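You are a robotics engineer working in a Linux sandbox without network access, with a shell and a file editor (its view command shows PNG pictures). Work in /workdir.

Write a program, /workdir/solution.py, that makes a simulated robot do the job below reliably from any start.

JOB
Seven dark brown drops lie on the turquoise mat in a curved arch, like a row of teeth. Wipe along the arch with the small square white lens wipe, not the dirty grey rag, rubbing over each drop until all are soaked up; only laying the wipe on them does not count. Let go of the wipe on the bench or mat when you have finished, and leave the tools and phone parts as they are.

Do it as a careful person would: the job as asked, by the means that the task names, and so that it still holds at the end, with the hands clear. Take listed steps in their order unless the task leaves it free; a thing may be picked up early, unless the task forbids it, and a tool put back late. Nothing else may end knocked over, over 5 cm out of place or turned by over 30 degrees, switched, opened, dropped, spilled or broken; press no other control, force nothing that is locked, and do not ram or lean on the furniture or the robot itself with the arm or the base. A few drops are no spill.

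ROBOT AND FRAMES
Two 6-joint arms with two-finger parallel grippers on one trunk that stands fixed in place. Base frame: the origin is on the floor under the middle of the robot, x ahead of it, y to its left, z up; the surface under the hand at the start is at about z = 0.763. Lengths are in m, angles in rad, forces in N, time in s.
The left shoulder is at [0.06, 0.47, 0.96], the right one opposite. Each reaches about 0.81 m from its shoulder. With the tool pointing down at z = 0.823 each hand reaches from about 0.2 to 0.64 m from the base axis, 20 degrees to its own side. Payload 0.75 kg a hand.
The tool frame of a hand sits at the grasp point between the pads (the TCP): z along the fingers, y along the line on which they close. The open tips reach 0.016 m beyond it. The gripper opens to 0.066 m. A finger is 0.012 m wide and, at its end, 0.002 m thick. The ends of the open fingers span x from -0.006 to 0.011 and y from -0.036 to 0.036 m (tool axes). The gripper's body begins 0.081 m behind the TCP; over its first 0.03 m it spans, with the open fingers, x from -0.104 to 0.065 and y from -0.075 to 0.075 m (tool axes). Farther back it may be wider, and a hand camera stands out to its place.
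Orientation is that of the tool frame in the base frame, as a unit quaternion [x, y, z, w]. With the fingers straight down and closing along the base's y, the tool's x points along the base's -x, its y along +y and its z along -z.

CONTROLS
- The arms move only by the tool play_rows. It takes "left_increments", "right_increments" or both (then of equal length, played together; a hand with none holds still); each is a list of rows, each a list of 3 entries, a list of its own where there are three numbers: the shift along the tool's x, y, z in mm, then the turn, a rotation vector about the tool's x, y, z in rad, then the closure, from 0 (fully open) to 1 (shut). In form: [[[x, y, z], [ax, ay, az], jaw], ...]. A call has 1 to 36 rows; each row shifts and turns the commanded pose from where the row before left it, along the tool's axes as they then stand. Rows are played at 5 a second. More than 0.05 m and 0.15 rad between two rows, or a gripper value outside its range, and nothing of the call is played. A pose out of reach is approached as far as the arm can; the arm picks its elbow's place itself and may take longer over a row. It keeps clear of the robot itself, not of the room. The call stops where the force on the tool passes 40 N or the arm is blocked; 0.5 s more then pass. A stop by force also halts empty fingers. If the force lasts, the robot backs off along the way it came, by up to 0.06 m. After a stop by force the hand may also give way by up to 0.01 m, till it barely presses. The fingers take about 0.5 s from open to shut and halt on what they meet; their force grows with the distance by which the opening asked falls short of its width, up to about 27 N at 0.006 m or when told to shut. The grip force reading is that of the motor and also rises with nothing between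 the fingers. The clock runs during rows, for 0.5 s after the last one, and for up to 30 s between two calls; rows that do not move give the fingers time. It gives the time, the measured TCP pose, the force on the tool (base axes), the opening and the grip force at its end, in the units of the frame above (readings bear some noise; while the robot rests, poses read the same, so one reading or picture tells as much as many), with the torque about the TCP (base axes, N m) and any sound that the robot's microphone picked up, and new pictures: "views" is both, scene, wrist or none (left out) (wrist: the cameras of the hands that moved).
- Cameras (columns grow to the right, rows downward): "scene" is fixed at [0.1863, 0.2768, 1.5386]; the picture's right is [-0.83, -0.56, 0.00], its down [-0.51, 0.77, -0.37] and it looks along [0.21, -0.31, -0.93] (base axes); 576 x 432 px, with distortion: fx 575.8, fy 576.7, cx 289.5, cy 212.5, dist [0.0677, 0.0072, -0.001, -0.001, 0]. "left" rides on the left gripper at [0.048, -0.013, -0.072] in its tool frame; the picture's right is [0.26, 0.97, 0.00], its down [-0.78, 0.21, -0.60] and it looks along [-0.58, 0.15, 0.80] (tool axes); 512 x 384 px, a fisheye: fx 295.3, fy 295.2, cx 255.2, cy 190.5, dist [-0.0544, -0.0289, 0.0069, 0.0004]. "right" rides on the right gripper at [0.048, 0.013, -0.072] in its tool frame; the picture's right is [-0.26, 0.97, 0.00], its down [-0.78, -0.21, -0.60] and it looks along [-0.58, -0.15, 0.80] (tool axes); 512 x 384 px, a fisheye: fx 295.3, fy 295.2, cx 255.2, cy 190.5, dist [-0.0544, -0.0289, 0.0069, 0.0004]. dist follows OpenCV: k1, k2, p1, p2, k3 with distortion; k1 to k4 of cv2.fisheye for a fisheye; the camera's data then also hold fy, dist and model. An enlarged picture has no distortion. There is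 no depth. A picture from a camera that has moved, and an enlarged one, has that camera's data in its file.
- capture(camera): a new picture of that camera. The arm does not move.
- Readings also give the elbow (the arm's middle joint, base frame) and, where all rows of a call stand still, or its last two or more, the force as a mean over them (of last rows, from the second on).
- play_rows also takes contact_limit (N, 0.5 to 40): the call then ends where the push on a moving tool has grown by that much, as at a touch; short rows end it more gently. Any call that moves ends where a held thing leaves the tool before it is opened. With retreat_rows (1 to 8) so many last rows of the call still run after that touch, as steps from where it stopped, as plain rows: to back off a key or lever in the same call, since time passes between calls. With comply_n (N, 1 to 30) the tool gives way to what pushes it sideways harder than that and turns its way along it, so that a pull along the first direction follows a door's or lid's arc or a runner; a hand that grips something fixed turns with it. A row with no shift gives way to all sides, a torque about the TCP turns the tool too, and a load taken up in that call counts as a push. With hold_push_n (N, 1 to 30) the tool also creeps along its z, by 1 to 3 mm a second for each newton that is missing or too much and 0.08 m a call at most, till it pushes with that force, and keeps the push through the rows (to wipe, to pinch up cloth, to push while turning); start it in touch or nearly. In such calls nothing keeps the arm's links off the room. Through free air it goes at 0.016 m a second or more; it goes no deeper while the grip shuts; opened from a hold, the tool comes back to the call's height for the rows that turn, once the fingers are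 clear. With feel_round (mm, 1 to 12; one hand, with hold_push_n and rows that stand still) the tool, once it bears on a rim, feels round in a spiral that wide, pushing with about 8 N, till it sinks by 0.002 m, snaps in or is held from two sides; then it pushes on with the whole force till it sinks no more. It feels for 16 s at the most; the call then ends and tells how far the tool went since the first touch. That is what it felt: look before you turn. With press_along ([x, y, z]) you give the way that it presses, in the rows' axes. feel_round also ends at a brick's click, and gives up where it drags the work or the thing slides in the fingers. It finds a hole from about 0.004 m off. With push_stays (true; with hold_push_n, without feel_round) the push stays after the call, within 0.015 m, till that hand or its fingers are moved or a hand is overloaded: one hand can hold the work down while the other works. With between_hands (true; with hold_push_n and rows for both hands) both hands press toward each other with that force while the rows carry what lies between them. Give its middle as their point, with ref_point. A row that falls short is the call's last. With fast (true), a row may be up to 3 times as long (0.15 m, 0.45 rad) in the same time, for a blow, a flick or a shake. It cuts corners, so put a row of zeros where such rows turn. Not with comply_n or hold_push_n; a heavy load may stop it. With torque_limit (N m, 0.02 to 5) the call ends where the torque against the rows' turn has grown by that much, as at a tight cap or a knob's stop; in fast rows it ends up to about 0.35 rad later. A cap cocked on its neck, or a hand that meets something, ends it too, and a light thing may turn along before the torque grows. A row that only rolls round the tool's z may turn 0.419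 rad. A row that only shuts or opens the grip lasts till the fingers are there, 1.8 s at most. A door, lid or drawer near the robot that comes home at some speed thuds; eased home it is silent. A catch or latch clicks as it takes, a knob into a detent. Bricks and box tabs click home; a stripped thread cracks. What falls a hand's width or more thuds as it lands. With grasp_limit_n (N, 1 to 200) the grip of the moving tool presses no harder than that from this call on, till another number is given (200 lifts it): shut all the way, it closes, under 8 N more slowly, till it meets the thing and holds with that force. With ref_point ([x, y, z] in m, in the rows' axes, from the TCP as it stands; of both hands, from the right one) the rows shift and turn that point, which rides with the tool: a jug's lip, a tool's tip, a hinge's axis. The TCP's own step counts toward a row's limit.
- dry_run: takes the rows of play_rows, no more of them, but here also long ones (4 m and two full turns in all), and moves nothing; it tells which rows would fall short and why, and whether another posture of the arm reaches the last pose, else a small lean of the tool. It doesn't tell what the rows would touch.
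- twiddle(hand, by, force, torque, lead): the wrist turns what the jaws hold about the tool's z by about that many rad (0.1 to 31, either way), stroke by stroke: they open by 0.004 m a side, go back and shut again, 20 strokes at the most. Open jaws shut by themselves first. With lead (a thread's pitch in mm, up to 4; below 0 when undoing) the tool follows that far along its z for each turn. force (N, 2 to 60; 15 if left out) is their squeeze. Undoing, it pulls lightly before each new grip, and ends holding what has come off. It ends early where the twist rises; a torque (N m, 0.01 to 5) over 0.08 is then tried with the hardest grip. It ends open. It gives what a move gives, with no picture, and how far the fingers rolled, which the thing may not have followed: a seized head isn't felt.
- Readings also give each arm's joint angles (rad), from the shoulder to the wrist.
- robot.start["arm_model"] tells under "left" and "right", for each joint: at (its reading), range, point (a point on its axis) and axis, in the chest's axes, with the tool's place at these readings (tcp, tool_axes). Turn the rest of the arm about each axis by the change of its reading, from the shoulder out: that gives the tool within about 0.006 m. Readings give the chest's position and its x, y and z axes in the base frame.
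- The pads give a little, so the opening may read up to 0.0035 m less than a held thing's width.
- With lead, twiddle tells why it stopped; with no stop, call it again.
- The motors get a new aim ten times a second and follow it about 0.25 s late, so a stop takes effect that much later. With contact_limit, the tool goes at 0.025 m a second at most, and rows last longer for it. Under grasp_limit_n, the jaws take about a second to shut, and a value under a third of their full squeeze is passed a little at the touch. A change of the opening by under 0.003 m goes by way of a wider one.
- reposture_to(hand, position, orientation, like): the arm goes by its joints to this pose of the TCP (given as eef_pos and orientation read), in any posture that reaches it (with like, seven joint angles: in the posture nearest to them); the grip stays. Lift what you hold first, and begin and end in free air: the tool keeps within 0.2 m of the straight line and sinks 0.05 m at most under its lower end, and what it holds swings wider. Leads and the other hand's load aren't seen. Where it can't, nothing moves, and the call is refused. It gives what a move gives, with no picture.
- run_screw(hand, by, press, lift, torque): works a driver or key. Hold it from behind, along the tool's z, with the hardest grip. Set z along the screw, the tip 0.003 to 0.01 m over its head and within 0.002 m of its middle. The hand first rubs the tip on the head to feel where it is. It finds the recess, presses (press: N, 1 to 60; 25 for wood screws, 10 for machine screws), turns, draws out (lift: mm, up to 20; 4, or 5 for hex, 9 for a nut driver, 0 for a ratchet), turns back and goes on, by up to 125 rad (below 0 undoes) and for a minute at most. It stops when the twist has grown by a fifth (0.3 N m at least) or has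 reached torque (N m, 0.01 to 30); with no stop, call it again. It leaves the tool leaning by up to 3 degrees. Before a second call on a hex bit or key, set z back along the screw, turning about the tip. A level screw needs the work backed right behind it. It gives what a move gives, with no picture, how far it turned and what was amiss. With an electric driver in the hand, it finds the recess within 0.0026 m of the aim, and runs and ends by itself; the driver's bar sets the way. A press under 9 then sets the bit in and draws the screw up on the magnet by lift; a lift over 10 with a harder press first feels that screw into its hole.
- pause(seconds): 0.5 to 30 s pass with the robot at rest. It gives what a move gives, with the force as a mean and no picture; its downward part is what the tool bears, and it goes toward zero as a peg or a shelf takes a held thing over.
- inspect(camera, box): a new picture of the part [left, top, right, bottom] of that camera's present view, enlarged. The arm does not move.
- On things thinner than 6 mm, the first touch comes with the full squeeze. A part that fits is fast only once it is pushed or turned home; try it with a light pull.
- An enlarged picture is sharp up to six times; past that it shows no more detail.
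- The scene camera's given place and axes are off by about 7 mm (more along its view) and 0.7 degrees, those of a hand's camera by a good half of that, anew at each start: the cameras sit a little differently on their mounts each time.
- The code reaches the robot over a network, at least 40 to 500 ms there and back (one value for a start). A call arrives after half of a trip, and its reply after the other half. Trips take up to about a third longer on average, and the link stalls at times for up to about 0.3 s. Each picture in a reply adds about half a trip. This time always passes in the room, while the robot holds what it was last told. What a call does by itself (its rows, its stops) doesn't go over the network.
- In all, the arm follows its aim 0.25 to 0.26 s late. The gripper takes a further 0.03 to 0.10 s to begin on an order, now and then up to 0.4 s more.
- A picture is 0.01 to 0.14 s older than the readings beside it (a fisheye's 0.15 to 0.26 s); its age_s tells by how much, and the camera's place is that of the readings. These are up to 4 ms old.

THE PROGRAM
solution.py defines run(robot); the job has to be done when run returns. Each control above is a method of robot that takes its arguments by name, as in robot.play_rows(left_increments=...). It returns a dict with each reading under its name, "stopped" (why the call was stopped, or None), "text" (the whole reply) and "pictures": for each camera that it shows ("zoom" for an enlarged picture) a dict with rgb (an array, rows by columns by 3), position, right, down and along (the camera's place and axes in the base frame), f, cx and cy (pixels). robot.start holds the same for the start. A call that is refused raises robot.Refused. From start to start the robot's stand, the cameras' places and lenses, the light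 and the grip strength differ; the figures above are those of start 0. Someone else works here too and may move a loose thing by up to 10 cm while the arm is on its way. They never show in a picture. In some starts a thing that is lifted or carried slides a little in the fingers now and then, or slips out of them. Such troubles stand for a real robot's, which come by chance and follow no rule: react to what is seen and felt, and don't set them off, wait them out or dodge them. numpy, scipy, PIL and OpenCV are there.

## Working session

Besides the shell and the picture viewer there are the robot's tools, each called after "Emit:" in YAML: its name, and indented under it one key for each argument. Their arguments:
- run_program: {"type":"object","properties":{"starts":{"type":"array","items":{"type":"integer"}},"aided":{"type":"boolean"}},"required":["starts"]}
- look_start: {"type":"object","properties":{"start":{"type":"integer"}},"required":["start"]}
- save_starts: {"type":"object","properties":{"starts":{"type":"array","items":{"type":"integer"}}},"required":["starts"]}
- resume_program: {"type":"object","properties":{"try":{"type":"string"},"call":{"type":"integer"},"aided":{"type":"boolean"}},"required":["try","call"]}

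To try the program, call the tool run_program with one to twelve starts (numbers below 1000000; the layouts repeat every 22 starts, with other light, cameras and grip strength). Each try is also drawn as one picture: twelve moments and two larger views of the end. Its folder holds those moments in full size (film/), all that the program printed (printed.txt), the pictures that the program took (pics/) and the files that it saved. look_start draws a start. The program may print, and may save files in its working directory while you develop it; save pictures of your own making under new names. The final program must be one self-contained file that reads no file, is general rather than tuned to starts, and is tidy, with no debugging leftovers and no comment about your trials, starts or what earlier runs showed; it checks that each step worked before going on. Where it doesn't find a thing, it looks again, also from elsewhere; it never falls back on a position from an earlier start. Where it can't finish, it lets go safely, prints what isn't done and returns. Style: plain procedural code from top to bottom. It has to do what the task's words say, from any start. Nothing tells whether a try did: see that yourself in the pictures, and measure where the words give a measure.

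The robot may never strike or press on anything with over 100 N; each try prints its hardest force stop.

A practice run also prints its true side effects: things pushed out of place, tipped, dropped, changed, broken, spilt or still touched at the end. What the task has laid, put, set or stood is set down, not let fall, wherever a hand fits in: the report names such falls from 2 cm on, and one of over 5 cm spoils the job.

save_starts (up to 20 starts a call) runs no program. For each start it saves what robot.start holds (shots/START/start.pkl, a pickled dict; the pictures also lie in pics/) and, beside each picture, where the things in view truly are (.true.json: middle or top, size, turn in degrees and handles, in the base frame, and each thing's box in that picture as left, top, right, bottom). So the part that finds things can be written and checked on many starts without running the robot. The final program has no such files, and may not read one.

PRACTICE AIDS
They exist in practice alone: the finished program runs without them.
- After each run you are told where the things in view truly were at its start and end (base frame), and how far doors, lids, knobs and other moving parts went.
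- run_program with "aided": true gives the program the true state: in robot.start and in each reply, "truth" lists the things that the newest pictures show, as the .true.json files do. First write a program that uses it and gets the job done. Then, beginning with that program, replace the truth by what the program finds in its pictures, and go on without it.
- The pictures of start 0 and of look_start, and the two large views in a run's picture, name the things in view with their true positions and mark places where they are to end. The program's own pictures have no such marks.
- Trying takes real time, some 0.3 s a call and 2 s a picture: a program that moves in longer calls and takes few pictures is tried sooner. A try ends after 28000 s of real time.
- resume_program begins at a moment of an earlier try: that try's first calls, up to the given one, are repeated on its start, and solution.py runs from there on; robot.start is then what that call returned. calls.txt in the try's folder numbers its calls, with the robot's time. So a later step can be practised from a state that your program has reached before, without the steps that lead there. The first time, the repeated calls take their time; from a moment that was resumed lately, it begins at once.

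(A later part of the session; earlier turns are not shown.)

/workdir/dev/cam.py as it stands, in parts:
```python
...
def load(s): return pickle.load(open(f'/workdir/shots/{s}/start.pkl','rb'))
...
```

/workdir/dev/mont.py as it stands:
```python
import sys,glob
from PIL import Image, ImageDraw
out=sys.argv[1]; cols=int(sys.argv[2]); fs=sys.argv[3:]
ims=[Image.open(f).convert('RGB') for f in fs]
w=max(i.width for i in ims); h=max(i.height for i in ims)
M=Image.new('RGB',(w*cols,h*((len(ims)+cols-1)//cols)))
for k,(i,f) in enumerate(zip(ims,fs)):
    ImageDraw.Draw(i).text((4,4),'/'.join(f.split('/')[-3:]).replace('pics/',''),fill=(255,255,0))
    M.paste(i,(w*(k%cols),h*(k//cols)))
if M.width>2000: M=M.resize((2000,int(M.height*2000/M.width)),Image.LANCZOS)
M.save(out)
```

View /tmp/m.png

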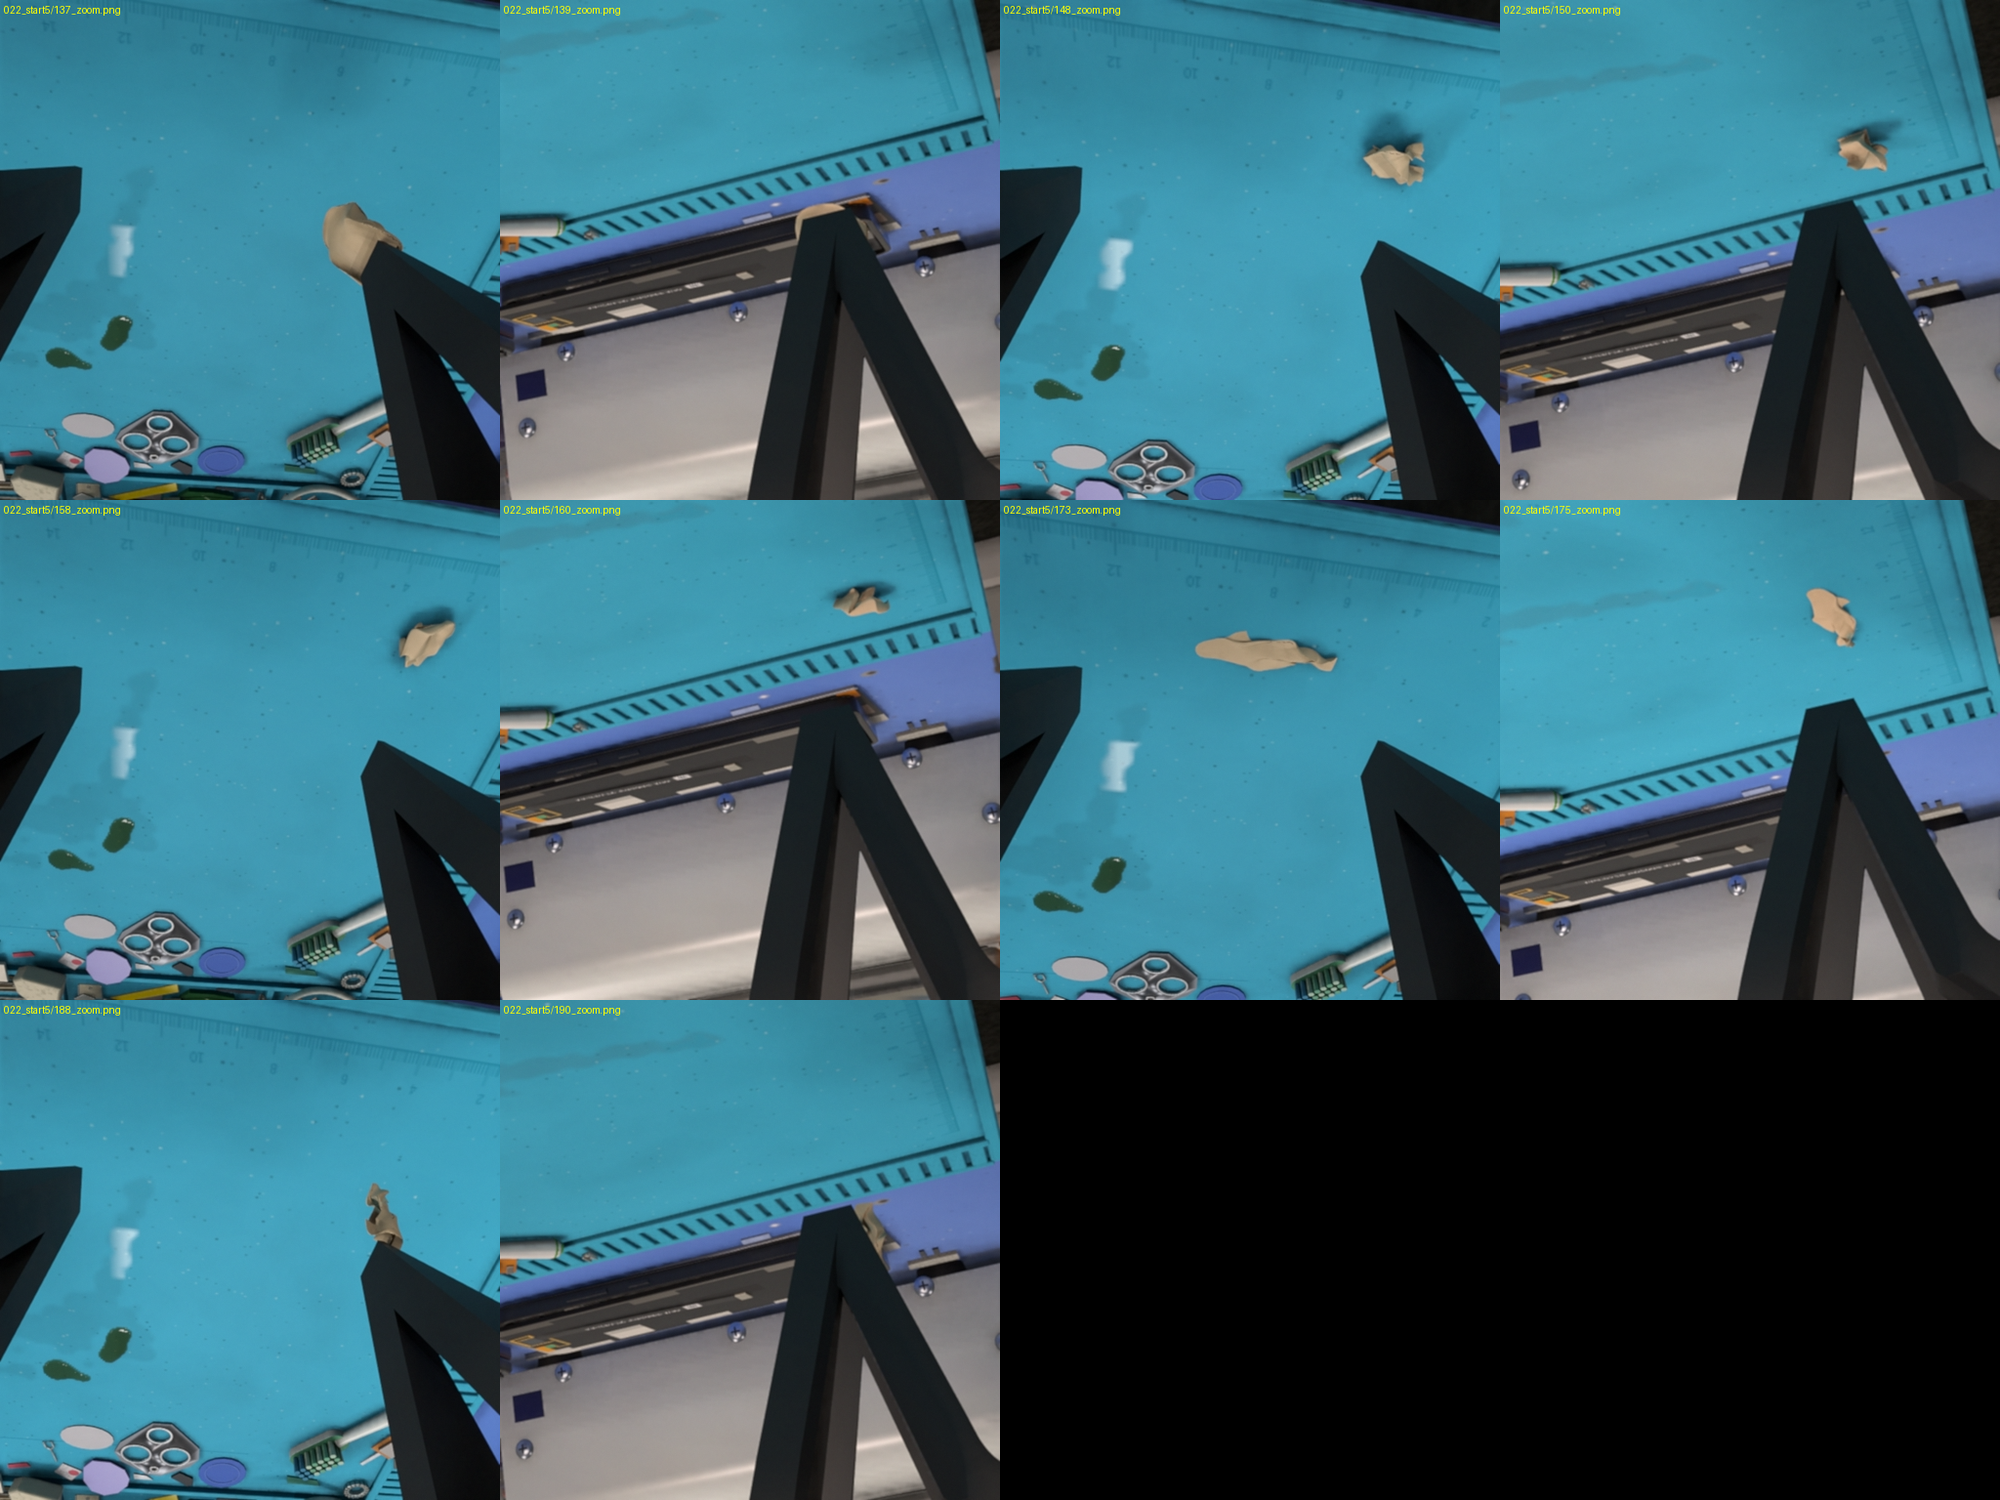

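```bash
cd /workdir; ls shots/5/pics; python - <<'E'
import json
d=json.load(open('shots/5/pics/000_scene.true.json'))
for t in (d if isinstance(d,list) else d.get('things',d)): print(t)
E
cat dev/vol.py; cat dev/ov.py; cat runs/020_start7/printed.txt; grep -E "SURVEY|STROKE|PINCH|clean|put down|lying" runs/020_start7/log.txt | cut -c1-260
```

```text
000_left.json
000_left.png
000_left.true.json
000_right.json
000_right.png
000_right.true.json
000_scene.json
000_scene.png
000_scene.true.json
{'name': 'lens wipe', 'centre': [0.39, 0.24, 0.764], 'corners': [[0.436, 0.274, 0.766], [0.365, 0.292, 0.767], [0.343, 0.206, 0.763], [0.415, 0.189, 0.764]], 'top_z': 0.767, 'own_corners': [[0.365, 0.292, 0.767], [0.343, 0.206, 0.763], [0.415, 0.189, 0.764], [0.436, 0.274, 0.766]], 'lies_open': 1.0, 'box': [235, 178, 299, 232]}
{'name': 'laminator lid', 'centre': [0.436, 0.602, 0.861], 'handles': [[0.435, 0.472, 0.872]], 'moves': 'turns', 'axis': [-1.0, 0.0, 0.0], 'pivot': [0.436, 0.738, 0.86], 'now': -0.0, 'shut_open': [0.0, 100.0], 'box': [-6, 84, 97, 257]}
{'name': 'tape wad', 'centre': [0.341, 0.442, 0.761], 'size': [0.011, 0.023, 0.002], 'yaw': -90.0, 'tilt': 0, 'foot_top_z': [0.76, 0.762], 'box': [130, 244, 138, 259]}
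{'name': 'laminator power switch', 'centre': [0.297, 0.575, 0.809], 'handles': [[0.294, 0.575, 0.809]], 'moves': 'turns', 'axis': [0.0, 1.0, 0.0], 'pivot': [0.301, 0.575, 0.81], 'now': -12.0, 'shut_open': [-12.0, 12.0], 'box': [17, 283, 35, 289]}
{'name': 'contact strip', 'centre': [0.344, 0.427, 0.76], 'size': [0.011, 0.003, 0.001], 'yaw': -90.0, 'tilt': 0, 'foot_top_z': [0.76, 0.761]}
{'name': 'contact strip', 'centre': [0.338, 0.429, 0.76], 'size': [0.011, 0.003, 0.001], 'yaw': -90.0, 'tilt': 0, 'foot_top_z': [0.76, 0.761]}
{'name': 'new screen', 'centre': [0.443, 0.38, 0.769], 'size': [0.156, 0.07, 0.002], 'yaw': -178.0, 'tilt': 180, 'foot_top_z': [0.768, 0.77], 'box': [144, 131, 200, 233]}
{'name': 'open phone frame', 'centre': [0.435, 0.378, 0.765], 'size': [0.158, 0.072, 0.007], 'yaw': 179.0, 'tilt': 0, 'foot_top_z': [0.762, 0.768], 'box': [150, 135, 201, 238]}
{'name': 'backlight panel', 'centre': [0.427, 0.375, 0.761], 'size': [0.15, 0.064, 0.002], 'yaw': -177.0, 'tilt': 0, 'foot_top_z': [0.76, 0.762], 'box': [161, 206, 204, 242]}
{'name': 'vacuum laminator', 'centre': [0.435, 0.602, 0.806], 'size': [0.3, 0.266, 0.092], 'yaw': -90.0, 'tilt': 0, 'foot_top_z': [0.76, 0.852], 'box': [-6, 84, 127, 292]}
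{'name': 'film tab', 'centre': [0.397, 0.336, 0.76], 'size': [0.007, 0.012, 0.001], 'yaw': -90.0, 'tilt': 0, 'foot_top_z': [0.76, 0.761], 'box': [201, 204, 206, 211]}
{'name': 'spray pump', 'centre': [0.635, 0.427, 0.924], 'handles': [[0.635, 0.427, 0.931]], 'moves': 'slides', 'axis': [0.0, 0.0, -1.0], 'now': -0.0, 'shut_open': [0.0, 0.006], 'box': [97, 1, 112, 18]}
{'name': 'steel spatula', 'centre': [0.358, -0.054, 0.765], 'size': [0.088, 0.011, 0.001], 'yaw': 54.0, 'tilt': 13, 'foot_top_z': [0.763, 0.766], 'box': [437, 191, 491, 220]}
{'name': 'black tweezers arm', 'centre': [0.396, -0.049, 0.767], 'moves': 'turns', 'axis': [0.49, -0.87, 0.0], 'pivot': [0.357, -0.071, 0.765], 'now': 3.0, 'shut_open': [3.0, 0.0], 'box': [429, 146, 478, 204]}
{'name': 'black tweezers', 'centre': [0.403, -0.045, 0.764], 'size': [0.115, 0.01, 0.002], 'yaw': 29.0, 'tilt': 0, 'foot_top_z': [0.763, 0.765]}
{'name': 'foil scrap', 'centre': [0.532, 0.439, 0.76], 'size': [0.011, 0.012, 0.001], 'yaw': -90.0, 'tilt': 0, 'foot_top_z': [0.76, 0.761]}
"""optical density of puddles and film in the survey pictures of a run"""
import sys,glob,json,re,ast,numpy as np,cv2
sys.path.insert(0,'/workdir/dev')
import main as M
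from PIL import Image
def lp(f):
    j=json.load(open(f[:-4]+'.json')); p={k:(np.array(v) if isinstance(v,list) else v) for k,v in j.items()}
    p['rgb']=np.array(Image.open(f).convert('RGB')); return p
for d in sys.argv[1:]:
  L=open(d+'/log.txt').read().splitlines()
  arch=np.array(ast.literal_eval([l for l in L if l.startswith('arch [')][0][5:]))
  fs=sorted(glob.glob(d+'/pics/*zoom.png'),key=lambda f:int(f.split('/')[-1].split('_')[0]))
  c=arch.mean(0)-[0.022,-0.005]; res=0.00035; W,H=580,350
  gy,gx=np.meshgrid(c[1]+res*(W/2-np.arange(W)),c[0]+res*(H/2-np.arange(H)))
  for f in fs:
    p=lp(f); uv=M.project(p,np.dstack([gx,gy])).astype(np.float32)
    im=cv2.remap(p['rgb'].astype(np.float32),uv[...,0],uv[...,1],cv2.INTER_LINEAR)
    R,G,B=im.transpose(2,0,1); mat=((G>1.5*R)&(B>1.5*R)&(B>0.95*G)&(G>60))
    if mat.mean()<0.5: continue
    yy,xx=np.mgrid[:H,:W]/500.; X=np.stack([xx**i*yy**j for i in range(4) for j in range(4-i)],-1); w=mat.copy()
    for _ in range(6):
        bg=X@np.linalg.lstsq(X[w],im[w],rcond=None)[0]; w=mat&(B>0.985*bg[...,2])&(B<1.06*bg[...,2])
    r=im/np.maximum(bg,1); rs=cv2.GaussianBlur(r.astype(np.float32),(0,0),1.5)
    film=(rs[...,2]<0.972)&(rs[...,2]>0.88)&mat; a=(res*1000)**2
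    pud=((r[...,2]<0.55)&(G>1.05*B)&(G>R)).astype(np.uint8); out=[]
    for k in cv2.findContours(cv2.morphologyEx(pud,cv2.MORPH_CLOSE,np.ones((7,7))),cv2.RETR_EXTERNAL,cv2.CHAIN_APPROX_NONE)[0]:
        m=cv2.drawContours(np.zeros_like(pud),[k],-1,1,-1); core=(cv2.erode(m,np.ones((5,5)))&pud)>0
        if core.sum()>3: out.append((round(m.sum()*a),*np.round(np.percentile(r[core],30,axis=0),2).tolist()))
    out.sort(reverse=True); V=sum(o[0]*-np.log(o[2]) for o in out)
    print(f[5:],'film',round(film.sum()*a),np.median(r[film],0).round(3) if film.any() else '','area',sum(o[0] for o in out),'aOD',round(V),out[:4])
"""overlay planned strokes on rectified, contrast-enhanced survey pictures: ov.py RUN first last OUT"""
import sys,glob,json,re,ast,numpy as np,cv2
sys.path.insert(0,'/workdir/dev')
import main as M
from PIL import Image,ImageDraw
def lp(f):
    j=json.load(open(f[:-4]+'.json')); p={k:(np.array(v) if isinstance(v,list) else v) for k,v in j.items()}
    p['rgb']=np.array(Image.open(f).convert('RGB')); return p
d=sys.argv[1]; a,b=int(sys.argv[2]),int(sys.argv[3])
L=open(d+'/log.txt').read().splitlines()
shift=np.array(ast.literal_eval(re.search(r'shift (\[.*?\])',[l for l in L if l.startswith('seen')][0]).group(1)))
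arch=np.array(ast.literal_eval([l for l in L if l.startswith('arch [')][0][5:]))+shift
fs=[f for f in sorted(glob.glob(d+'/pics/*zoom.png'),key=lambda f:int(f.split('/')[-1].split('_')[0]))][1:]
S=[];
for l in L:
    if l.startswith('hidden'): S.append([])
    if l.startswith('STROKE'): S[-1].append([np.array(ast.literal_eval(x)) for x in re.findall(r'\[.*?\]',l)])
c=arch.mean(0)-[0.025,-0.01]; res=0.00035; W,H=660,430
gy,gx=np.meshgrid(c[1]+res*(W/2-np.arange(W)),c[0]+res*(H/2-np.arange(H)))
px=lambda p:((c[1]-p[1])/res+W/2,(c[0]-p[0])/res+H/2)
T=[]
for k in range(a,min(b+1,len(fs))):
    p=lp(fs[k]); uv=M.project(p,np.dstack([gx,gy])-shift).astype(np.float32)
    im=cv2.remap(p['rgb'].astype(np.float32),uv[...,0],uv[...,1],cv2.INTER_LINEAR)
    R,G,B=im.transpose(2,0,1); mat=((G>1.5*R)&(B>1.5*R)&(B>0.95*G)&(G>60))
    yy,xx=np.mgrid[:H,:W]/500.; X=np.stack([xx**i*yy**j for i in range(4) for j in range(4-i)],-1); w=mat.copy()
    for _ in range(5):
        bg=X@np.linalg.lstsq(X[w],im[w],rcond=None)[0]; w=mat&(B>0.985*bg[...,2])&(B<1.06*bg[...,2])
    r=cv2.GaussianBlur(im/np.maximum(bg,1).astype(np.float32),(0,0),0.8)
    I=Image.fromarray(np.clip(210+(r-1)*700,0,255).astype(np.uint8)); D=ImageDraw.Draw(I)
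    for q in arch: x,y=px(q); D.ellipse([x-14,y-14,x+14,y+14],outline=(0,160,0))
    for i,s in enumerate(S[k] if k<len(S) else []): D.line([px(s[0]),px(s[1])],fill=(255,0,0)); D.text(px(s[1]),str(i),fill=(255,0,0))
    D.text((4,4),'%d %s'%(k,fs[k][-30:]),fill=(255,0,0)); T.append(I)
n=min(3,len(T)); O=Image.new('RGB',(W*n,H*((len(T)+n-1)//n)))
for k,t in enumerate(T): O.paste(t,(W*(k%n),H*(k//n)))
O.save(sys.argv[4])
PINCH 0 True 0.0017 8.2
SURVEY t 74.2 area 561 [(342, 0.399, 0.122), (160, 0.352, 0.081), (54, 0.38, 0.065), (4, 0.324, 0.054)]
STROKE 342 [0.3987, 0.1219] to [0.3987, 0.1819] cost 0.33
STROKE 160 [0.3517, 0.0806] to [0.3517, 0.1406] cost 7.2
STROKE 54 [0.3805, 0.0652] to [0.3805, 0.0052] cost 0.0
STROKE 4 [0.3238, 0.054] to [0.3238, 0.0822] cost 0.0
SURVEY t 129.4 area 334 [(115, 0.399, 0.115), (83, 0.392, 0.137), (70, 0.339, 0.132), (40, 0.38, 0.064), (26, 0.379, 0.19)]
STROKE 115 [0.3994, 0.115] to [0.4149, 0.057] cost 0.35
STROKE 83 [0.3917, 0.1373] to [0.3617, 0.0853] cost 0.52
STROKE 70 [0.3385, 0.1323] to [0.3385, 0.1923] cost 0.0
STROKE 40 [0.3803, 0.0644] to [0.354, 0.0188] cost 0.43
STROKE 26 [0.3791, 0.1896] to [0.3791, 0.2324] cost 7.2
SURVEY t 201.6 area 225 [(64, 0.399, 0.115), (56, 0.331, 0.161), (47, 0.38, 0.064), (45, 0.395, 0.138), (13, 0.352, 0.09)]
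STROKE 64 [0.3991, 0.1151] to [0.4021, 0.0551] cost 1.0
STROKE 56 [0.3311, 0.1605] to [0.3281, 0.2205] cost 0.0
STROKE 47 [0.38, 0.064] to [0.3979, 0.009] cost 0.35
STROKE 45 [0.3946, 0.138] to [0.3916, 0.1948] cost 0.67
STROKE 13 [0.3521, 0.0901] to [0.3323, 0.1183] cost 0.6
SURVEY t 275.1 area 240 [(95, 0.391, 0.137), (66, 0.334, 0.156), (22, 0.381, 0.064), (21, 0.401, 0.12), (19, 0.381, 0.031), (11, 0.38, 0.201), (5, 0.381, 0.158)]
STROKE 95 [0.3908, 0.1375] to [0.4092, 0.1947] cost 1.01
STROKE 66 [0.3344, 0.1562] to [0.3159, 0.099] cost 0.18
STROKE 22 [0.381, 0.0639] to [0.4077, 0.033] cost 1.33
STROKE 21 [0.4009, 0.1205] to [0.4039, 0.1604] cost 1.5
STROKE 19 [0.3815, 0.0313] to [0.3598, -0.0003] cost 0.6
STROKE 11 [0.38, 0.2005] to [0.4097, 0.2142] cost 0.77
SURVEY t 360.3 area 175 [(45, 0.38, 0.031), (43, 0.396, 0.138), (40, 0.334, 0.155), (33, 0.383, 0.157), (11, 0.374, 0.194), (2, 0.346, 0.096)]
STROKE 45 [0.3804, 0.0314] to [0.3313, 0.0598] cost 1.0
STROKE 43 [0.3955, 0.1379] to [0.368, 0.1856] cost 1.18
STROKE 40 [0.3339, 0.1551] to [0.2962, 0.1928] cost 0.66
STROKE 33 [0.3827, 0.1571] to [0.3486, 0.1913] cost 0.83
STROKE 11 [0.3743, 0.1935] to [0.3427, 0.202] cost 0.93
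STROKE 2 [0.3462, 0.0955] to [0.3329, 0.0725] cost 0.91
SURVEY t 463.7 area 182 [(50, 0.333, 0.159), (49, 0.395, 0.138), (48, 0.382, 0.031), (14, 0.382, 0.158), (11, 0.337, 0.078), (10, 0.402, 0.122)]
STROKE 50 [0.3327, 0.1591] to [0.2904, 0.1168] cost 0.58
STROKE 49 [0.3949, 0.1383] to [0.4244, 0.0871] cost 1.74
STROKE 48 [0.3821, 0.0314] to [0.3237, 0.0314] cost 1.12
STROKE 14 [0.3817, 0.1581] to [0.3908, 0.192] cost 1.43
STROKE 11 [0.337, 0.0784] to [0.3285, 0.1102] cost 0.43
STROKE 10 [0.4016, 0.1218] to [0.4178, 0.0938] cost 3.27
SURVEY t 544.5 area 217 [(66, 0.4, 0.114), (59, 0.332, 0.159), (49, 0.382, 0.031), (32, 0.337, 0.108), (10, 0.396, 0.139)]
STROKE 66 [0.4004, 0.1144] to [0.347, 0.1418] cost 1.92
STROKE 59 [0.3316, 0.1586] to [0.3131, 0.2158] cost 0.76
STROKE 49 [0.3822, 0.0315] to [0.3254, 0.0132] cost 1.26
STROKE 32 [0.3372, 0.1083] to [0.3059, 0.0726] cost 0.99
STROKE 10 [0.3956, 0.1388] to [0.3926, 0.1708] cost 4.0
SURVEY t 608.6 area 174 [(89, 0.332, 0.16), (44, 0.395, 0.139), (30, 0.382, 0.032), (6, 0.337, 0.109), (4, 0.382, 0.158)]
STROKE 89 [0.332, 0.1602] to [0.2785, 0.1328] cost 0.61
STROKE 44 [0.3952, 0.1387] to [0.3647, 0.0919] cost 1.93
STROKE 30 [0.3818, 0.0317] to [0.4167, 0.0623] cost 1.58
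STROKE 6 [0.3368, 0.1086] to [0.3398, 0.1381] cost 1.0
STROKE 4 [0.382, 0.1579] to [0.3777, 0.1854] cost 2.43
SURVEY t 675.5 area 252 [(101, 0.332, 0.158), (55, 0.374, 0.194), (54, 0.384, 0.032), (26, 0.339, 0.133), (17, 0.382, 0.158)]
STROKE 101 [0.3316, 0.1583] to [0.3016, 0.1064] cost 1.02
STROKE 55 [0.3742, 0.1943] to [0.3222, 0.2243] cost 1.11
STROKE 54 [0.3839, 0.0317] to [0.4139, 0.0837] cost 1.85
STROKE 26 [0.339, 0.1327] to [0.3694, 0.1023] cost 1.49
STROKE 17 [0.3818, 0.1581] to [0.3634, 0.1262] cost 2.18
SURVEY t 751.6 area 172 [(55, 0.335, 0.155), (54, 0.384, 0.032), (37, 0.356, 0.111), (19, 0.33, 0.121), (4, 0.382, 0.158), (2, 0.396, 0.139)]
STROKE 55 [0.3354, 0.1548] to [0.3354, 0.2148] cost 0.92
STROKE 54 [0.3837, 0.0321] to [0.3257, 0.0476] cost 1.93
STROKE 37 [0.3564, 0.1113] to [0.307, 0.1245] cost 2.18
STROKE 19 [0.3303, 0.1206] to [0.3031, 0.0934] cost 1.74
STROKE 4 [0.3819, 0.158] to [0.3625, 0.1774] cost 3.66
STROKE 2 [0.3957, 0.1393] to [0.4026, 0.165] cost 5.51
SURVEY t 833.4 area 243 [(60, 0.366, 0.186), (58, 0.329, 0.162), (51, 0.384, 0.032), (41, 0.326, 0.113), (13, 0.395, 0.139), (10, 0.382, 0.159), (10, 0.358, 0.111)]
STROKE 60 [0.3661, 0.1861] to [0.3476, 0.2432] cost 0.68
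STROKE 58 [0.3294, 0.1622] to [0.2968, 0.2126] cost 1.02
STROKE 51 [0.3837, 0.032] to [0.3511, 0.0825] cost 2.02
STROKE 41 [0.3265, 0.1131] to [0.2908, 0.0732] cost 1.41
STROKE 13 [0.3954, 0.1394] to [0.3619, 0.1452] cost 5.05
STROKE 10 [0.3816, 0.1586] to [0.3567, 0.1792] cost 3.83
SURVEY t 915.6 area 274 [(95, 0.368, 0.188), (64, 0.33, 0.162), (41, 0.385, 0.032), (32, 0.356, 0.111), (31, 0.327, 0.114), (8, 0.396, 0.139), (2, 0.402, 0.123)]
STROKE 95 [0.3685, 0.1883] to [0.3411, 0.2417] cost 1.68
STROKE 64 [0.3297, 0.162] to [0.2852, 0.1217] cost 1.58
STROKE 41 [0.3846, 0.0321] to [0.4246, 0.068] cost 2.49
STROKE 32 [0.3564, 0.111] to [0.3594, 0.1582] cost 2.21
STROKE 31 [0.3269, 0.1137] to [0.2809, 0.1045] cost 1.51
STROKE 8 [0.3956, 0.1389] to [0.4065, 0.1678] cost 4.94
SURVEY t 997.2 area 107 [(35, 0.384, 0.033), (22, 0.324, 0.119), (20, 0.358, 0.111), (15, 0.369, 0.214), (8, 0.396, 0.14), (7, 0.329, 0.163)]
STROKE 35 [0.3844, 0.0326] to [0.3972, 0.0801] cost 2.73
STROKE 22 [0.3237, 0.1187] to [0.2952, 0.0902] cost 2.33
STROKE 20 [0.3575, 0.111] to [0.3677, 0.0731] cost 2.39
STROKE 15 [0.3693, 0.214] to [0.4036, 0.2232] cost 1.09
STROKE 8 [0.3956, 0.1397] to [0.3956, 0.1704] cost 6.67
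STROKE 7 [0.3289, 0.1635] to [0.3, 0.1712] cost 3.09
SURVEY t 1079.7 area 155 [(56, 0.386, 0.034), (31, 0.356, 0.111), (27, 0.324, 0.114), (26, 0.395, 0.139), (9, 0.375, 0.215), (6, 0.328, 0.165)]
STROKE 56 [0.3855, 0.034] to [0.3276, 0.0185] cost 2.93
STROKE 31 [0.3561, 0.1109] to [0.3233, 0.0781] cost 2.58
STROKE 27 [0.3243, 0.1144] to [0.313, 0.0723] cost 2.18
STROKE 26 [0.395, 0.139] to [0.3838, 0.0971] cost 4.41
STROKE 9 [0.3745, 0.2154] to [0.4018, 0.1996] cost 1.86
STROKE 6 [0.3281, 0.1649] to [0.3281, 0.1941] cost 2.92
SURVEY t 1165.7 area 185 [(50, 0.328, 0.163), (36, 0.325, 0.114), (32, 0.356, 0.112), (31, 0.385, 0.035), (29, 0.395, 0.139), (6, 0.38, 0.215)]
STROKE 50 [0.3284, 0.1633] to [0.2838, 0.2036] cost 1.74
STROKE 36 [0.3249, 0.1141] to [0.3089, 0.1622] cost 2.35
STROKE 32 [0.3563, 0.1119] to [0.3593, 0.0641] cost 2.89
STROKE 31 [0.3849, 0.0347] to [0.4201, 0.0037] cost 2.25
STROKE 29 [0.3951, 0.1388] to [0.3507, 0.1476] cost 4.55
STROKE 6 [0.3795, 0.2154] to [0.4034, 0.2326] cost 2.8
SURVEY t 1254.7 area 150 [(47, 0.328, 0.163), (27, 0.395, 0.139), (27, 0.39, 0.036), (22, 0.323, 0.118), (15, 0.381, 0.063), (12, 0.359, 0.111)]
STROKE 47 [0.3276, 0.1633] to [0.3154, 0.2202] cost 2.26
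STROKE 27 [0.3951, 0.139] to [0.4094, 0.1807] cost 4.3
STROKE 27 [0.3896, 0.0361] to [0.4183, 0.0031] cost 3.07
STROKE 22 [0.3231, 0.1179] to [0.2967, 0.1485] cost 3.08
STROKE 15 [0.3808, 0.063] to [0.3744, 0.0982] cost 2.26
STROKE 12 [0.3588, 0.1109] to [0.3782, 0.1386] cost 3.59
SURVEY t 1347.4 area 104 [(45, 0.329, 0.163), (23, 0.396, 0.139), (18, 0.331, 0.14), (16, 0.381, 0.063), (2, 0.314, 0.083)]
clean False
lying 224.75
put down True
```

```bash
cd /workdir; for r in 007_start2 008_start2 009_start2 010_start2 011_start2 012_start2 013_start2 014_start2 015_start2 016_start1 017_start2 018_start2; do echo "== $r $(ls runs/$r/pics/*.png | wc -l) pics; $(tail -1 runs/$r/calls.txt | cut -c1-60)"; done; sed -n '/^def run/,$p' runs/013_start2/solution.py | head -40;  sed -n '/^def run/,$p' runs/014_start2/solution.py | head -40; sed -n '/^def run/,$p' runs/017_start2/solution.py | head -40; sed -n '/^def run/,$p' runs/018_start2/solution.py | head -40
```

```text
== 007_start2 1 pics; 39 51.5 s inspect
== 008_start2 9 pics; 68 301.8 s inspect
== 009_start2 16 pics; 38 66.5 s inspect
== 010_start2 5 pics; 53 89.2 s inspect
== 011_start2 10 pics; 68 339.4 s inspect
== 012_start2 11 pics; 71 1001.7 s inspect
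== 013_start2 15 pics; 139 491.0 s inspect
== 014_start2 10 pics; 135 1981.8 s inspect
== 015_start2 15 pics; 93 234.8 s inspect
== 016_start1 11 pics; 102 156.5 s inspect
== 017_start2 15 pics; 65 109.8 s inspect
== 018_start2 2 pics; 34 42.0 s play_rows
def run(robot):
    mid=[0.41,0.115]; c=np.array([0.39,0.24])
    L=new_arm(robot,'left'); L['jaw']=1.0
    g=np.array([0.388,0.158])
    go(L,[*tcp(L)[:2],0.90]); go(L,[*g,0.87],down(0)); go(L,[*g,0.82],tol=0.003,step=0.01);  go(L,[*g,0.786],tol=0.002,step=0.004); show('low',L); robot.capture(camera='left')
    robot.pause(seconds=30); robot.capture(camera='left')
    lift(L,0.07); away(L,c,mid,robot)
    go(L,[*g,0.85]); go(L,[*g,0.79],tol=0.004); play(L,[[0,0,0]],grasp_limit_n=200); touch(L,12)
    for rep in range(3):
        t=np.linspace(0,1,37); P=0.022*np.stack([np.sin(4*np.pi*t),np.sin(2*np.pi*t)],-1)
        play(L,[[*d,0] for d in np.diff(P,axis=0)],hold_push_n=12); show('rub',L)
    robot.capture(camera='left')
    lift(L,0.07); away(L,c,mid,robot)
    g=np.array([0.36,0.12])
    go(L,[*g,0.85]); go(L,[*g,0.79],tol=0.004); touch(L,2)
    play(L,[[0,0,0]]*3,jaw=0.3); robot.capture(camera='left')
    for yaw in (0,0.8,1.5):
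        lift(L,0.04); go(L,[*g,0.82],down(yaw),jaw=0.1); robot.capture(camera='left'); go(L,[*g,0.79],tol=0.004); touch(L,3)
        play(L,[[0,0,0]]*3,jaw=1.0,hold_push_n=3); show('squeeze',L); robot.pause(seconds=5); robot.capture(camera='left')
        if yaw<1: play(L,[[0,0,0]]*3,jaw=0.3)
    lift(L,0.07); go(L,L['aim'],down(0)); away(L,c,mid,robot)
def run(robot):
    mid=[0.41,0.115]
    for k in range(6):
        for _ in range(10): robot.pause(seconds=30)
        zoom(robot,'scene',mid,0.08)
    L=new_arm(robot,'left'); L['jaw']=0.65
    g=np.array([0.42,0.05])
    go(L,[*g,0.85],down(0)); go(L,[*g,0.80],tol=0.003);  go(L,[*g,0.7835],tol=0.0015,step=0.004); show('low',L)
    play(L,[[0,0,0]]*2,jaw=1.0,grasp_limit_n=3); show('close',L)
    go(L,[*g,0.80],step=0.004); show('up',L)
    go(L,[0.40,0.03,0.86],step=0.005); show('up',L)
    away(L,np.array([0.39,0.24]),mid,robot)
    for g in ([0.388,0.158],[0.445,0.113]):
        go(L,[*g,0.87]); go(L,[*g,0.82],tol=0.003,step=0.01);  go(L,[*g,0.786],tol=0.002,step=0.004); robot.pause(seconds=10); lift(L,0.07)
    away(L,np.array([0.39,0.24]),mid,robot)
def run(robot):
    L=new_arm(robot,'left'); L['jaw']=1.0; L['aim']+=[-0.0019,-0.0043,-0.0018]; L['axes']=down(0)
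    c=np.array([0.39,0.24]); mid=np.array([0.395,0.13]); off=np.array([0.0152,0.012]); z=0.7925
    robot.capture(camera='left')
    drag(L,[(0.416,0.025),(0.405,0.01),(0.385,0.003),(0.365,0.01),(0.352,0.03),(0.35,0.06)],z); robot.capture(camera='left'); robot.capture(camera='right')
    drag(L,[(0.35,0.22)],z); robot.capture(camera='left'); robot.capture(camera='right')
    go(L,[0.35,0.24,0.88],step=0.01); survey(L,c,mid,off,'U')
    go(L,[0.42,0.0,0.88]); go(L,[0.42,0.015,0.85],step=0.01); go(L,[0.42,0.06,z],step=0.005); robot.capture(camera='left'); robot.capture(camera='right')
    drag(L,[(0.42,0.17),(0.39,0.22),(0.37,0.25)],z-0.003); robot.capture(camera='left'); robot.capture(camera='right')
    go(L,[0.37,0.26,0.88],step=0.01); survey(L,c,mid,off,'back')
    go(L,[0.42,0.0,0.88]); go(L,[0.42,0.015,0.85],step=0.01); go(L,[0.42,0.06,z],step=0.005)
    drag(L,[(0.42,0.17),(0.39,0.22),(0.37,0.25)],z-0.006); robot.capture(camera='left')
    go(L,[0.37,0.26,0.88],step=0.01); survey(L,c,mid,off,'back2')
def run(robot):
    L=new_arm(robot,'left'); L['jaw']=1.0; L['aim']+=[-0.0019,-0.0043,-0.0018]; L['axes']=down(0); z=0.7925
    robot.capture(camera='left')
    R=resample([L['aim'],*[[*p,z] for p in [(0.416,0.025),(0.405,0.01),(0.385,0.003),(0.365,0.01),(0.352,0.03),(0.35,0.06)]]],0.004); d=list(np.diff(R,axis=0))
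    log(len(d))
    for i in range(0,len(d),36):
        r=play(L,d[i:i+36]); log(r['text']); log([k for k in r])
```

```bash
cd /workdir; ls runs/015_start2/pics/*.png runs/016_start1/pics/*.png | xargs -n1 basename | tr '\n' ' '; sed -n '/^def run/,$p' runs/015_start2/solution.py | head -40; python dev/mont.py /tmp/m.png 5 $(ls runs/015_start2/pics/*.png | head -15)
```

```text
000_left.png 000_right.png 000_scene.png 005_right.png 023_zoom.png 026_zoom.png 029_zoom.png 050_zoom.png 053_zoom.png 074_zoom.png 077_zoom.png 097_zoom.png 100_zoom.png 118_zoom.png 121_zoom.png 031_zoom.png 034_scene.png 035_zoom.png 046_left.png 050_zoom.png 061_zoom.png 075_zoom.png 084_left.png 114_zoom.png 122_left.png 126_zoom.png def run(robot):
    v=which(robot,TABLE); log('variant',v)
    L,S,c,D,mid=setup(robot)
    A=down(np.radians(-14))
    path=np.array([D[0]+0.7*(D[0]-D[1]),*D,D[-1]+0.5*(D[-1]-D[-2])])
    z0=pinch(L,c+[0.010,0],A)
    push=[2,0,1][v]
    def land(p):
        go(L,[*p,0.82],down(0)); go(L,[*p,0.792],tol=0.004)
        if push: touch(L,push)
        else: go(L,[*p,z0+0.004],tol=0.002,step=0.004)
    land(path[0])
    stroke(L,path[1:],push); side(S,tcp(L)); stroke(L,path[-2::-1],push); side(S,tcp(L))
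    lift(L,0.05); away(L,c,mid,robot)
    ax=D[3][0]; y0,y1=D[0][1]+0.025,D[-1][1]-0.02
    for k in range(4):
        if v<2:
            xs=ax+0.004-0.017*np.arange(6)-0.008*(k%2)
            land([xs[0],y0])
            for i,x in enumerate(xs):
                stroke(L,[[x,y0],[x,y1]] if i%2==0 else [[x,y1],[x,y0]],push)
        else:
            land([ax,mid[1]])
            for i in range(3):
                r=np.array([0.05-0.008*i,0.07-0.015*i]); o=np.array([ax-0.045,mid[1]]); t=np.linspace(0,2*np.pi,40)[1:]*(1 if k%2 else -1)
                stroke(L,o+r*np.stack([np.cos(t),np.sin(t)],-1),push)
        side(S,tcp(L)); lift(L,0.05); away(L,c,mid-[0.015,0],robot)
```

View /tmp/m.png

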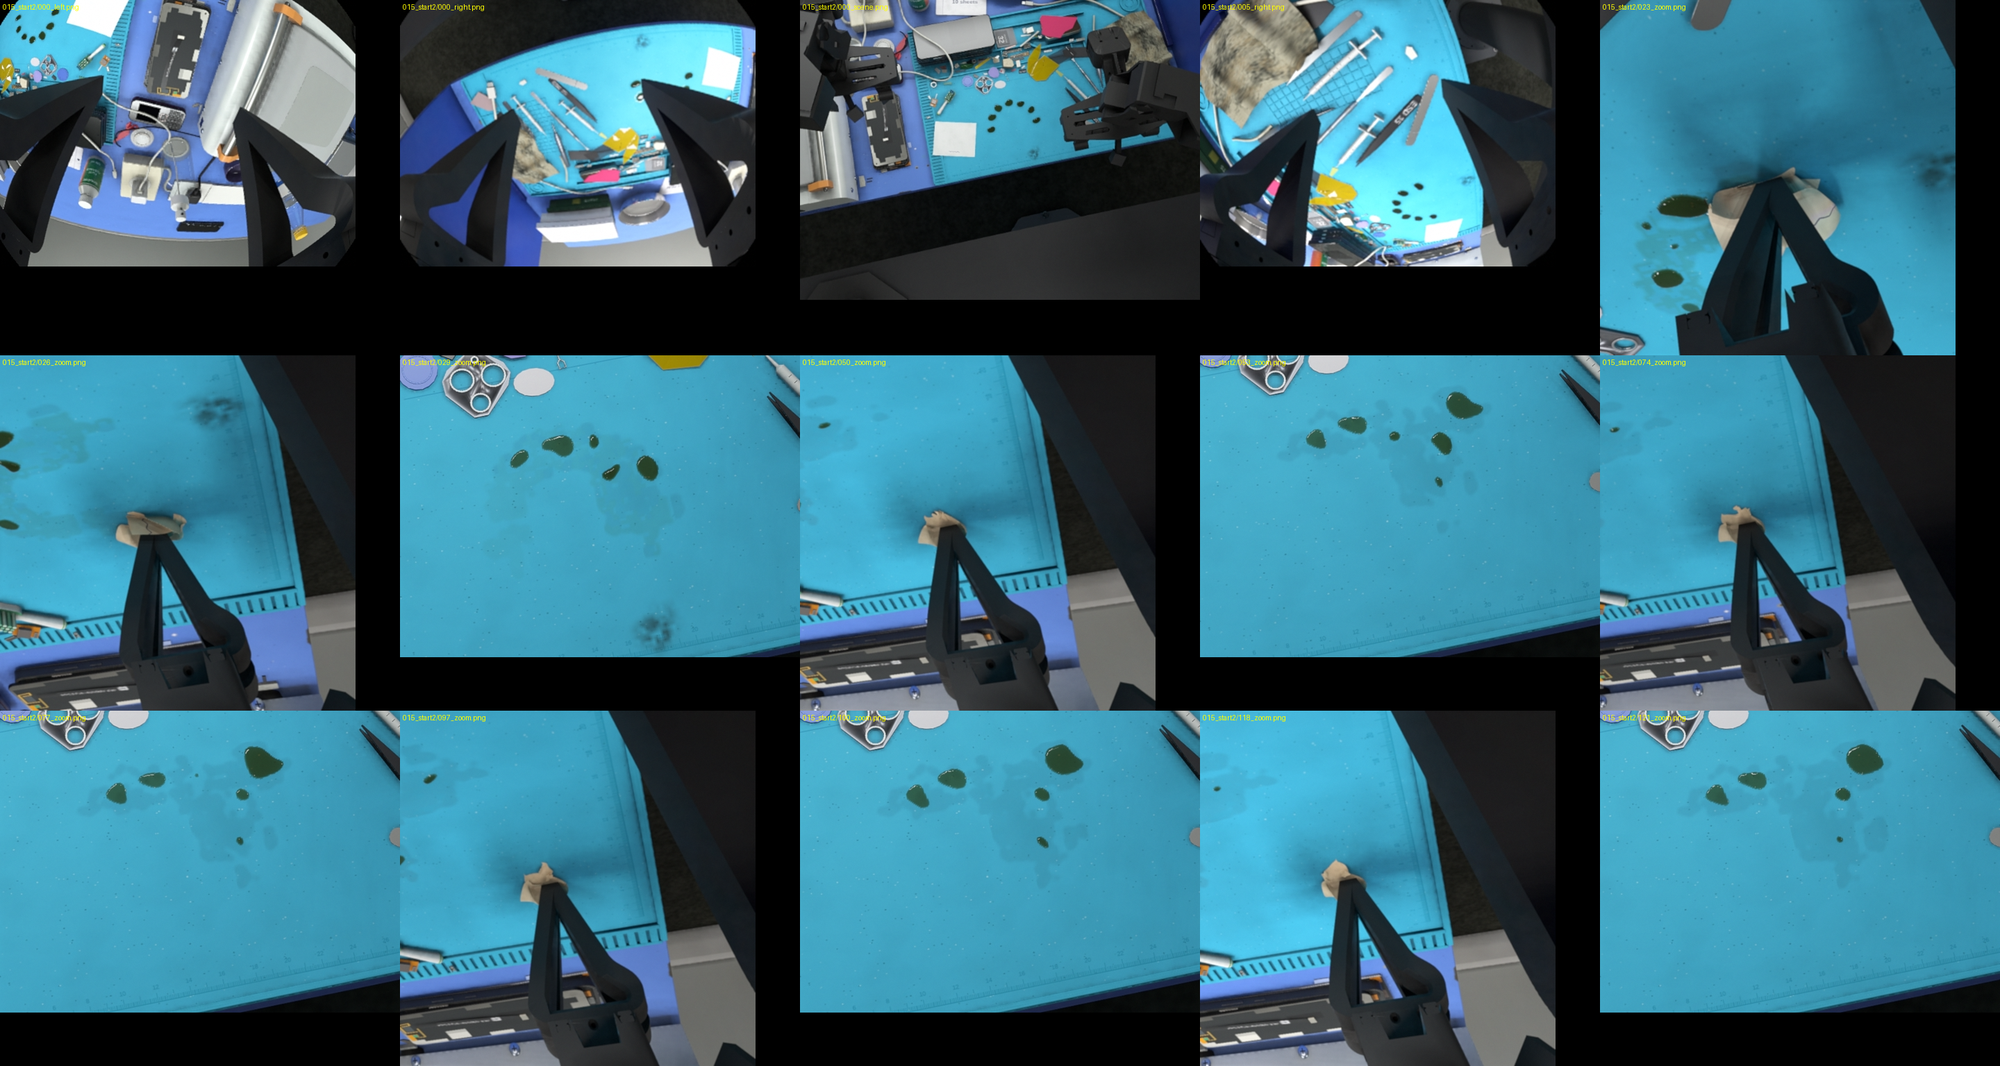

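```bash
cd /workdir; python dev/vol.py runs/020_start7 runs/020_start5 runs/021_start7 | cut -c1-200; python dev/ov.py runs/020_start7 0 5 /tmp/o.png
```

```text
020_start7/pics/004_zoom.png film 1163 [0.957 0.947 0.946] area 1133 aOD 1489 [(194, 0.51, 0.3, 0.12), (178, 0.5, 0.28, 0.11), (177, 0.51, 0.29, 0.12), (149, 0.51, 0.26, 0.11)]
020_start7/pics/040_zoom.png film 3202 [0.946 0.945 0.945] area 454 aOD 386 [(257, 0.63, 0.46, 0.29), (149, 0.58, 0.37, 0.19), (48, 0.65, 0.45, 0.27)]
020_start7/pics/079_zoom.png film 6261 [0.942 0.939 0.94 ] area 309 aOD 247 [(115, 0.65, 0.49, 0.33), (70, 0.66, 0.53, 0.4), (65, 0.55, 0.32, 0.16), (35, 0.65, 0.49, 0.31)]
020_start7/pics/125_zoom.png film 7368 [0.941 0.938 0.939] area 201 aOD 143 [(63, 0.66, 0.53, 0.39), (43, 0.66, 0.47, 0.3), (43, 0.64, 0.51, 0.37), (40, 0.64, 0.46, 0.31)]
020_start7/pics/171_zoom.png film 7793 [0.941 0.938 0.939] area 207 aOD 147 [(84, 0.64, 0.52, 0.38), (56, 0.63, 0.45, 0.29), (21, 0.69, 0.56, 0.42), (19, 0.69, 0.54, 0.38)]
020_start7/pics/224_zoom.png film 8282 [0.94  0.938 0.938] area 152 aOD 119 [(42, 0.62, 0.41, 0.25), (37, 0.64, 0.47, 0.3), (36, 0.66, 0.54, 0.41), (28, 0.61, 0.44, 0.28)]
020_start7/pics/287_zoom.png film 8785 [0.941 0.939 0.939] area 152 aOD 111 [(45, 0.65, 0.48, 0.32), (45, 0.64, 0.52, 0.38), (42, 0.63, 0.45, 0.28), (10, 0.65, 0.48, 0.3)]
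020_start7/pics/335_zoom.png film 8872 [0.94  0.938 0.938] area 183 aOD 138 [(56, 0.65, 0.47, 0.31), (50, 0.68, 0.56, 0.42), (46, 0.64, 0.45, 0.28), (31, 0.6, 0.38, 0.21)]
020_start7/pics/371_zoom.png film 9372 [0.94  0.938 0.938] area 154 aOD 115 [(80, 0.63, 0.44, 0.28), (39, 0.66, 0.56, 0.43), (29, 0.65, 0.47, 0.31), (6, 0.7, 0.47, 0.31)]
020_start7/pics/411_zoom.png film 9593 [0.939 0.937 0.938] area 224 aOD 180 [(92, 0.63, 0.46, 0.29), (48, 0.67, 0.49, 0.33), (48, 0.6, 0.4, 0.23), (22, 0.6, 0.42, 0.25)]
020_start7/pics/455_zoom.png film 9960 [0.939 0.938 0.938] area 202 aOD 166 [(52, 0.6, 0.41, 0.23), (49, 0.66, 0.49, 0.34), (49, 0.64, 0.46, 0.3), (33, 0.61, 0.44, 0.28)]
020_start7/pics/503_zoom.png film 10450 [0.939 0.938 0.938] area 192 aOD 157 [(52, 0.64, 0.47, 0.31), (51, 0.6, 0.41, 0.24), (45, 0.67, 0.49, 0.34), (37, 0.58, 0.39, 0.22)]
020_start7/pics/550_zoom.png film 10825 [0.94  0.938 0.939] area 236 aOD 194 [(89, 0.6, 0.4, 0.23), (57, 0.64, 0.47, 0.31), (34, 0.67, 0.51, 0.36), (29, 0.58, 0.41, 0.25)]
020_start7/pics/597_zoom.png film 11104 [0.94  0.938 0.939] area 119 aOD 94 [(42, 0.61, 0.43, 0.26), (28, 0.68, 0.53, 0.39), (19, 0.6, 0.4, 0.24), (17, 0.63, 0.49, 0.34)]
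020_start7/pics/646_zoom.png film 11241 [0.941 0.938 0.939] area 163 aOD 121 [(48, 0.69, 0.54, 0.39), (43, 0.61, 0.42, 0.26), (27, 0.62, 0.45, 0.29), (25, 0.58, 0.41, 0.24)]
020_start7/pics/697_zoom.png film 11235 [0.941 0.938 0.939] area 168 aOD 133 [(42, 0.63, 0.45, 0.29), (42, 0.61, 0.42, 0.26), (32, 0.59, 0.4, 0.24), (28, 0.62, 0.46, 0.3)]
020_start7/pics/747_zoom.png film 11530 [0.941 0.938 0.938] area 167 aOD 125 [(42, 0.61, 0.42, 0.25), (41, 0.63, 0.46, 0.3), (22, 0.69, 0.53, 0.39), (20, 0.6, 0.41, 0.25)]
020_start7/pics/802_zoom.png film 11980 [0.94  0.938 0.938] area 110 aOD 90 [(42, 0.61, 0.42, 0.25), (39, 0.62, 0.45, 0.28), (16, 0.58, 0.39, 0.23), (13, 0.71, 0.56, 0.4)]
020_start7/pics/818_zoom.png film 11766 [0.941 0.939 0.939] area 110 aOD 90 [(43, 0.61, 0.42, 0.25), (38, 0.62, 0.45, 0.29), (16, 0.58, 0.39, 0.23), (13, 0.7, 0.55, 0.39)]
020_start5/pics/004_zoom.png film 1110 [0.961 0.948 0.947] area 1126 aOD 1437 [(195, 0.55, 0.31, 0.14), (178, 0.53, 0.3, 0.13), (176, 0.54, 0.3, 0.13), (147, 0.52, 0.26, 0.11)]
020_start5/pics/039_zoom.png film 2355 [0.955 0.95  0.949] area 548 aOD 466 [(262, 0.65, 0.43, 0.25), (161, 0.63, 0.4, 0.21), (125, 0.65, 0.46, 0.28)]
020_start5/pics/069_zoom.png film 3133 [0.95  0.941 0.941] area 526 aOD 428 [(162, 0.64, 0.44, 0.27), (149, 0.63, 0.41, 0.23), (132, 0.63, 0.43, 0.26), (83, 0.7, 0.54, 0.38)]
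020_start5/pics/174_zoom.png film 4085 [0.95 0.94 0.94] area 557 aOD 425 [(257, 0.64, 0.44, 0.27), (133, 0.65, 0.47, 0.3), (119, 0.69, 0.52, 0.35), (48, 0.66, 0.47, 0.3)]
021_start7/pics/045_zoom.png film 3026 [0.944 0.942 0.943] area 457 aOD 388 [(259, 0.63, 0.46, 0.29), (149, 0.59, 0.37, 0.19), (49, 0.64, 0.45, 0.27)]
021_start7/pics/074_zoom.png film 5872 [0.937 0.941 0.941] area 337 aOD 267 [(125, 0.6, 0.44, 0.27), (103, 0.62, 0.42, 0.23), (77, 0.65, 0.53, 0.38), (18, 0.62, 0.45, 0.3)]
021_start7/pics/099_zoom.png film 7143 [0.93  0.942 0.943] area 354 aOD 259 [(136, 0.63, 0.47, 0.31), (125, 0.62, 0.49, 0.33), (38, 0.65, 0.53, 0.4), (21, 0.62, 0.45, 0.3)]
021_start7/pics/121_zoom.png film 7705 [0.928 0.942 0.943] area 409 aOD 314 [(95, 0.65, 0.52, 0.37), (88, 0.62, 0.5, 0.35), (82, 0.61, 0.49, 0.34), (70, 0.56, 0.34, 0.16)]
021_start7/pics/126_zoom.png film 7667 [0.928 0.942 0.944] area 406 aOD 310 [(95, 0.64, 0.52, 0.37), (88, 0.62, 0.51, 0.35), (83, 0.61, 0.5, 0.34), (69, 0.56, 0.34, 0.16)]
```

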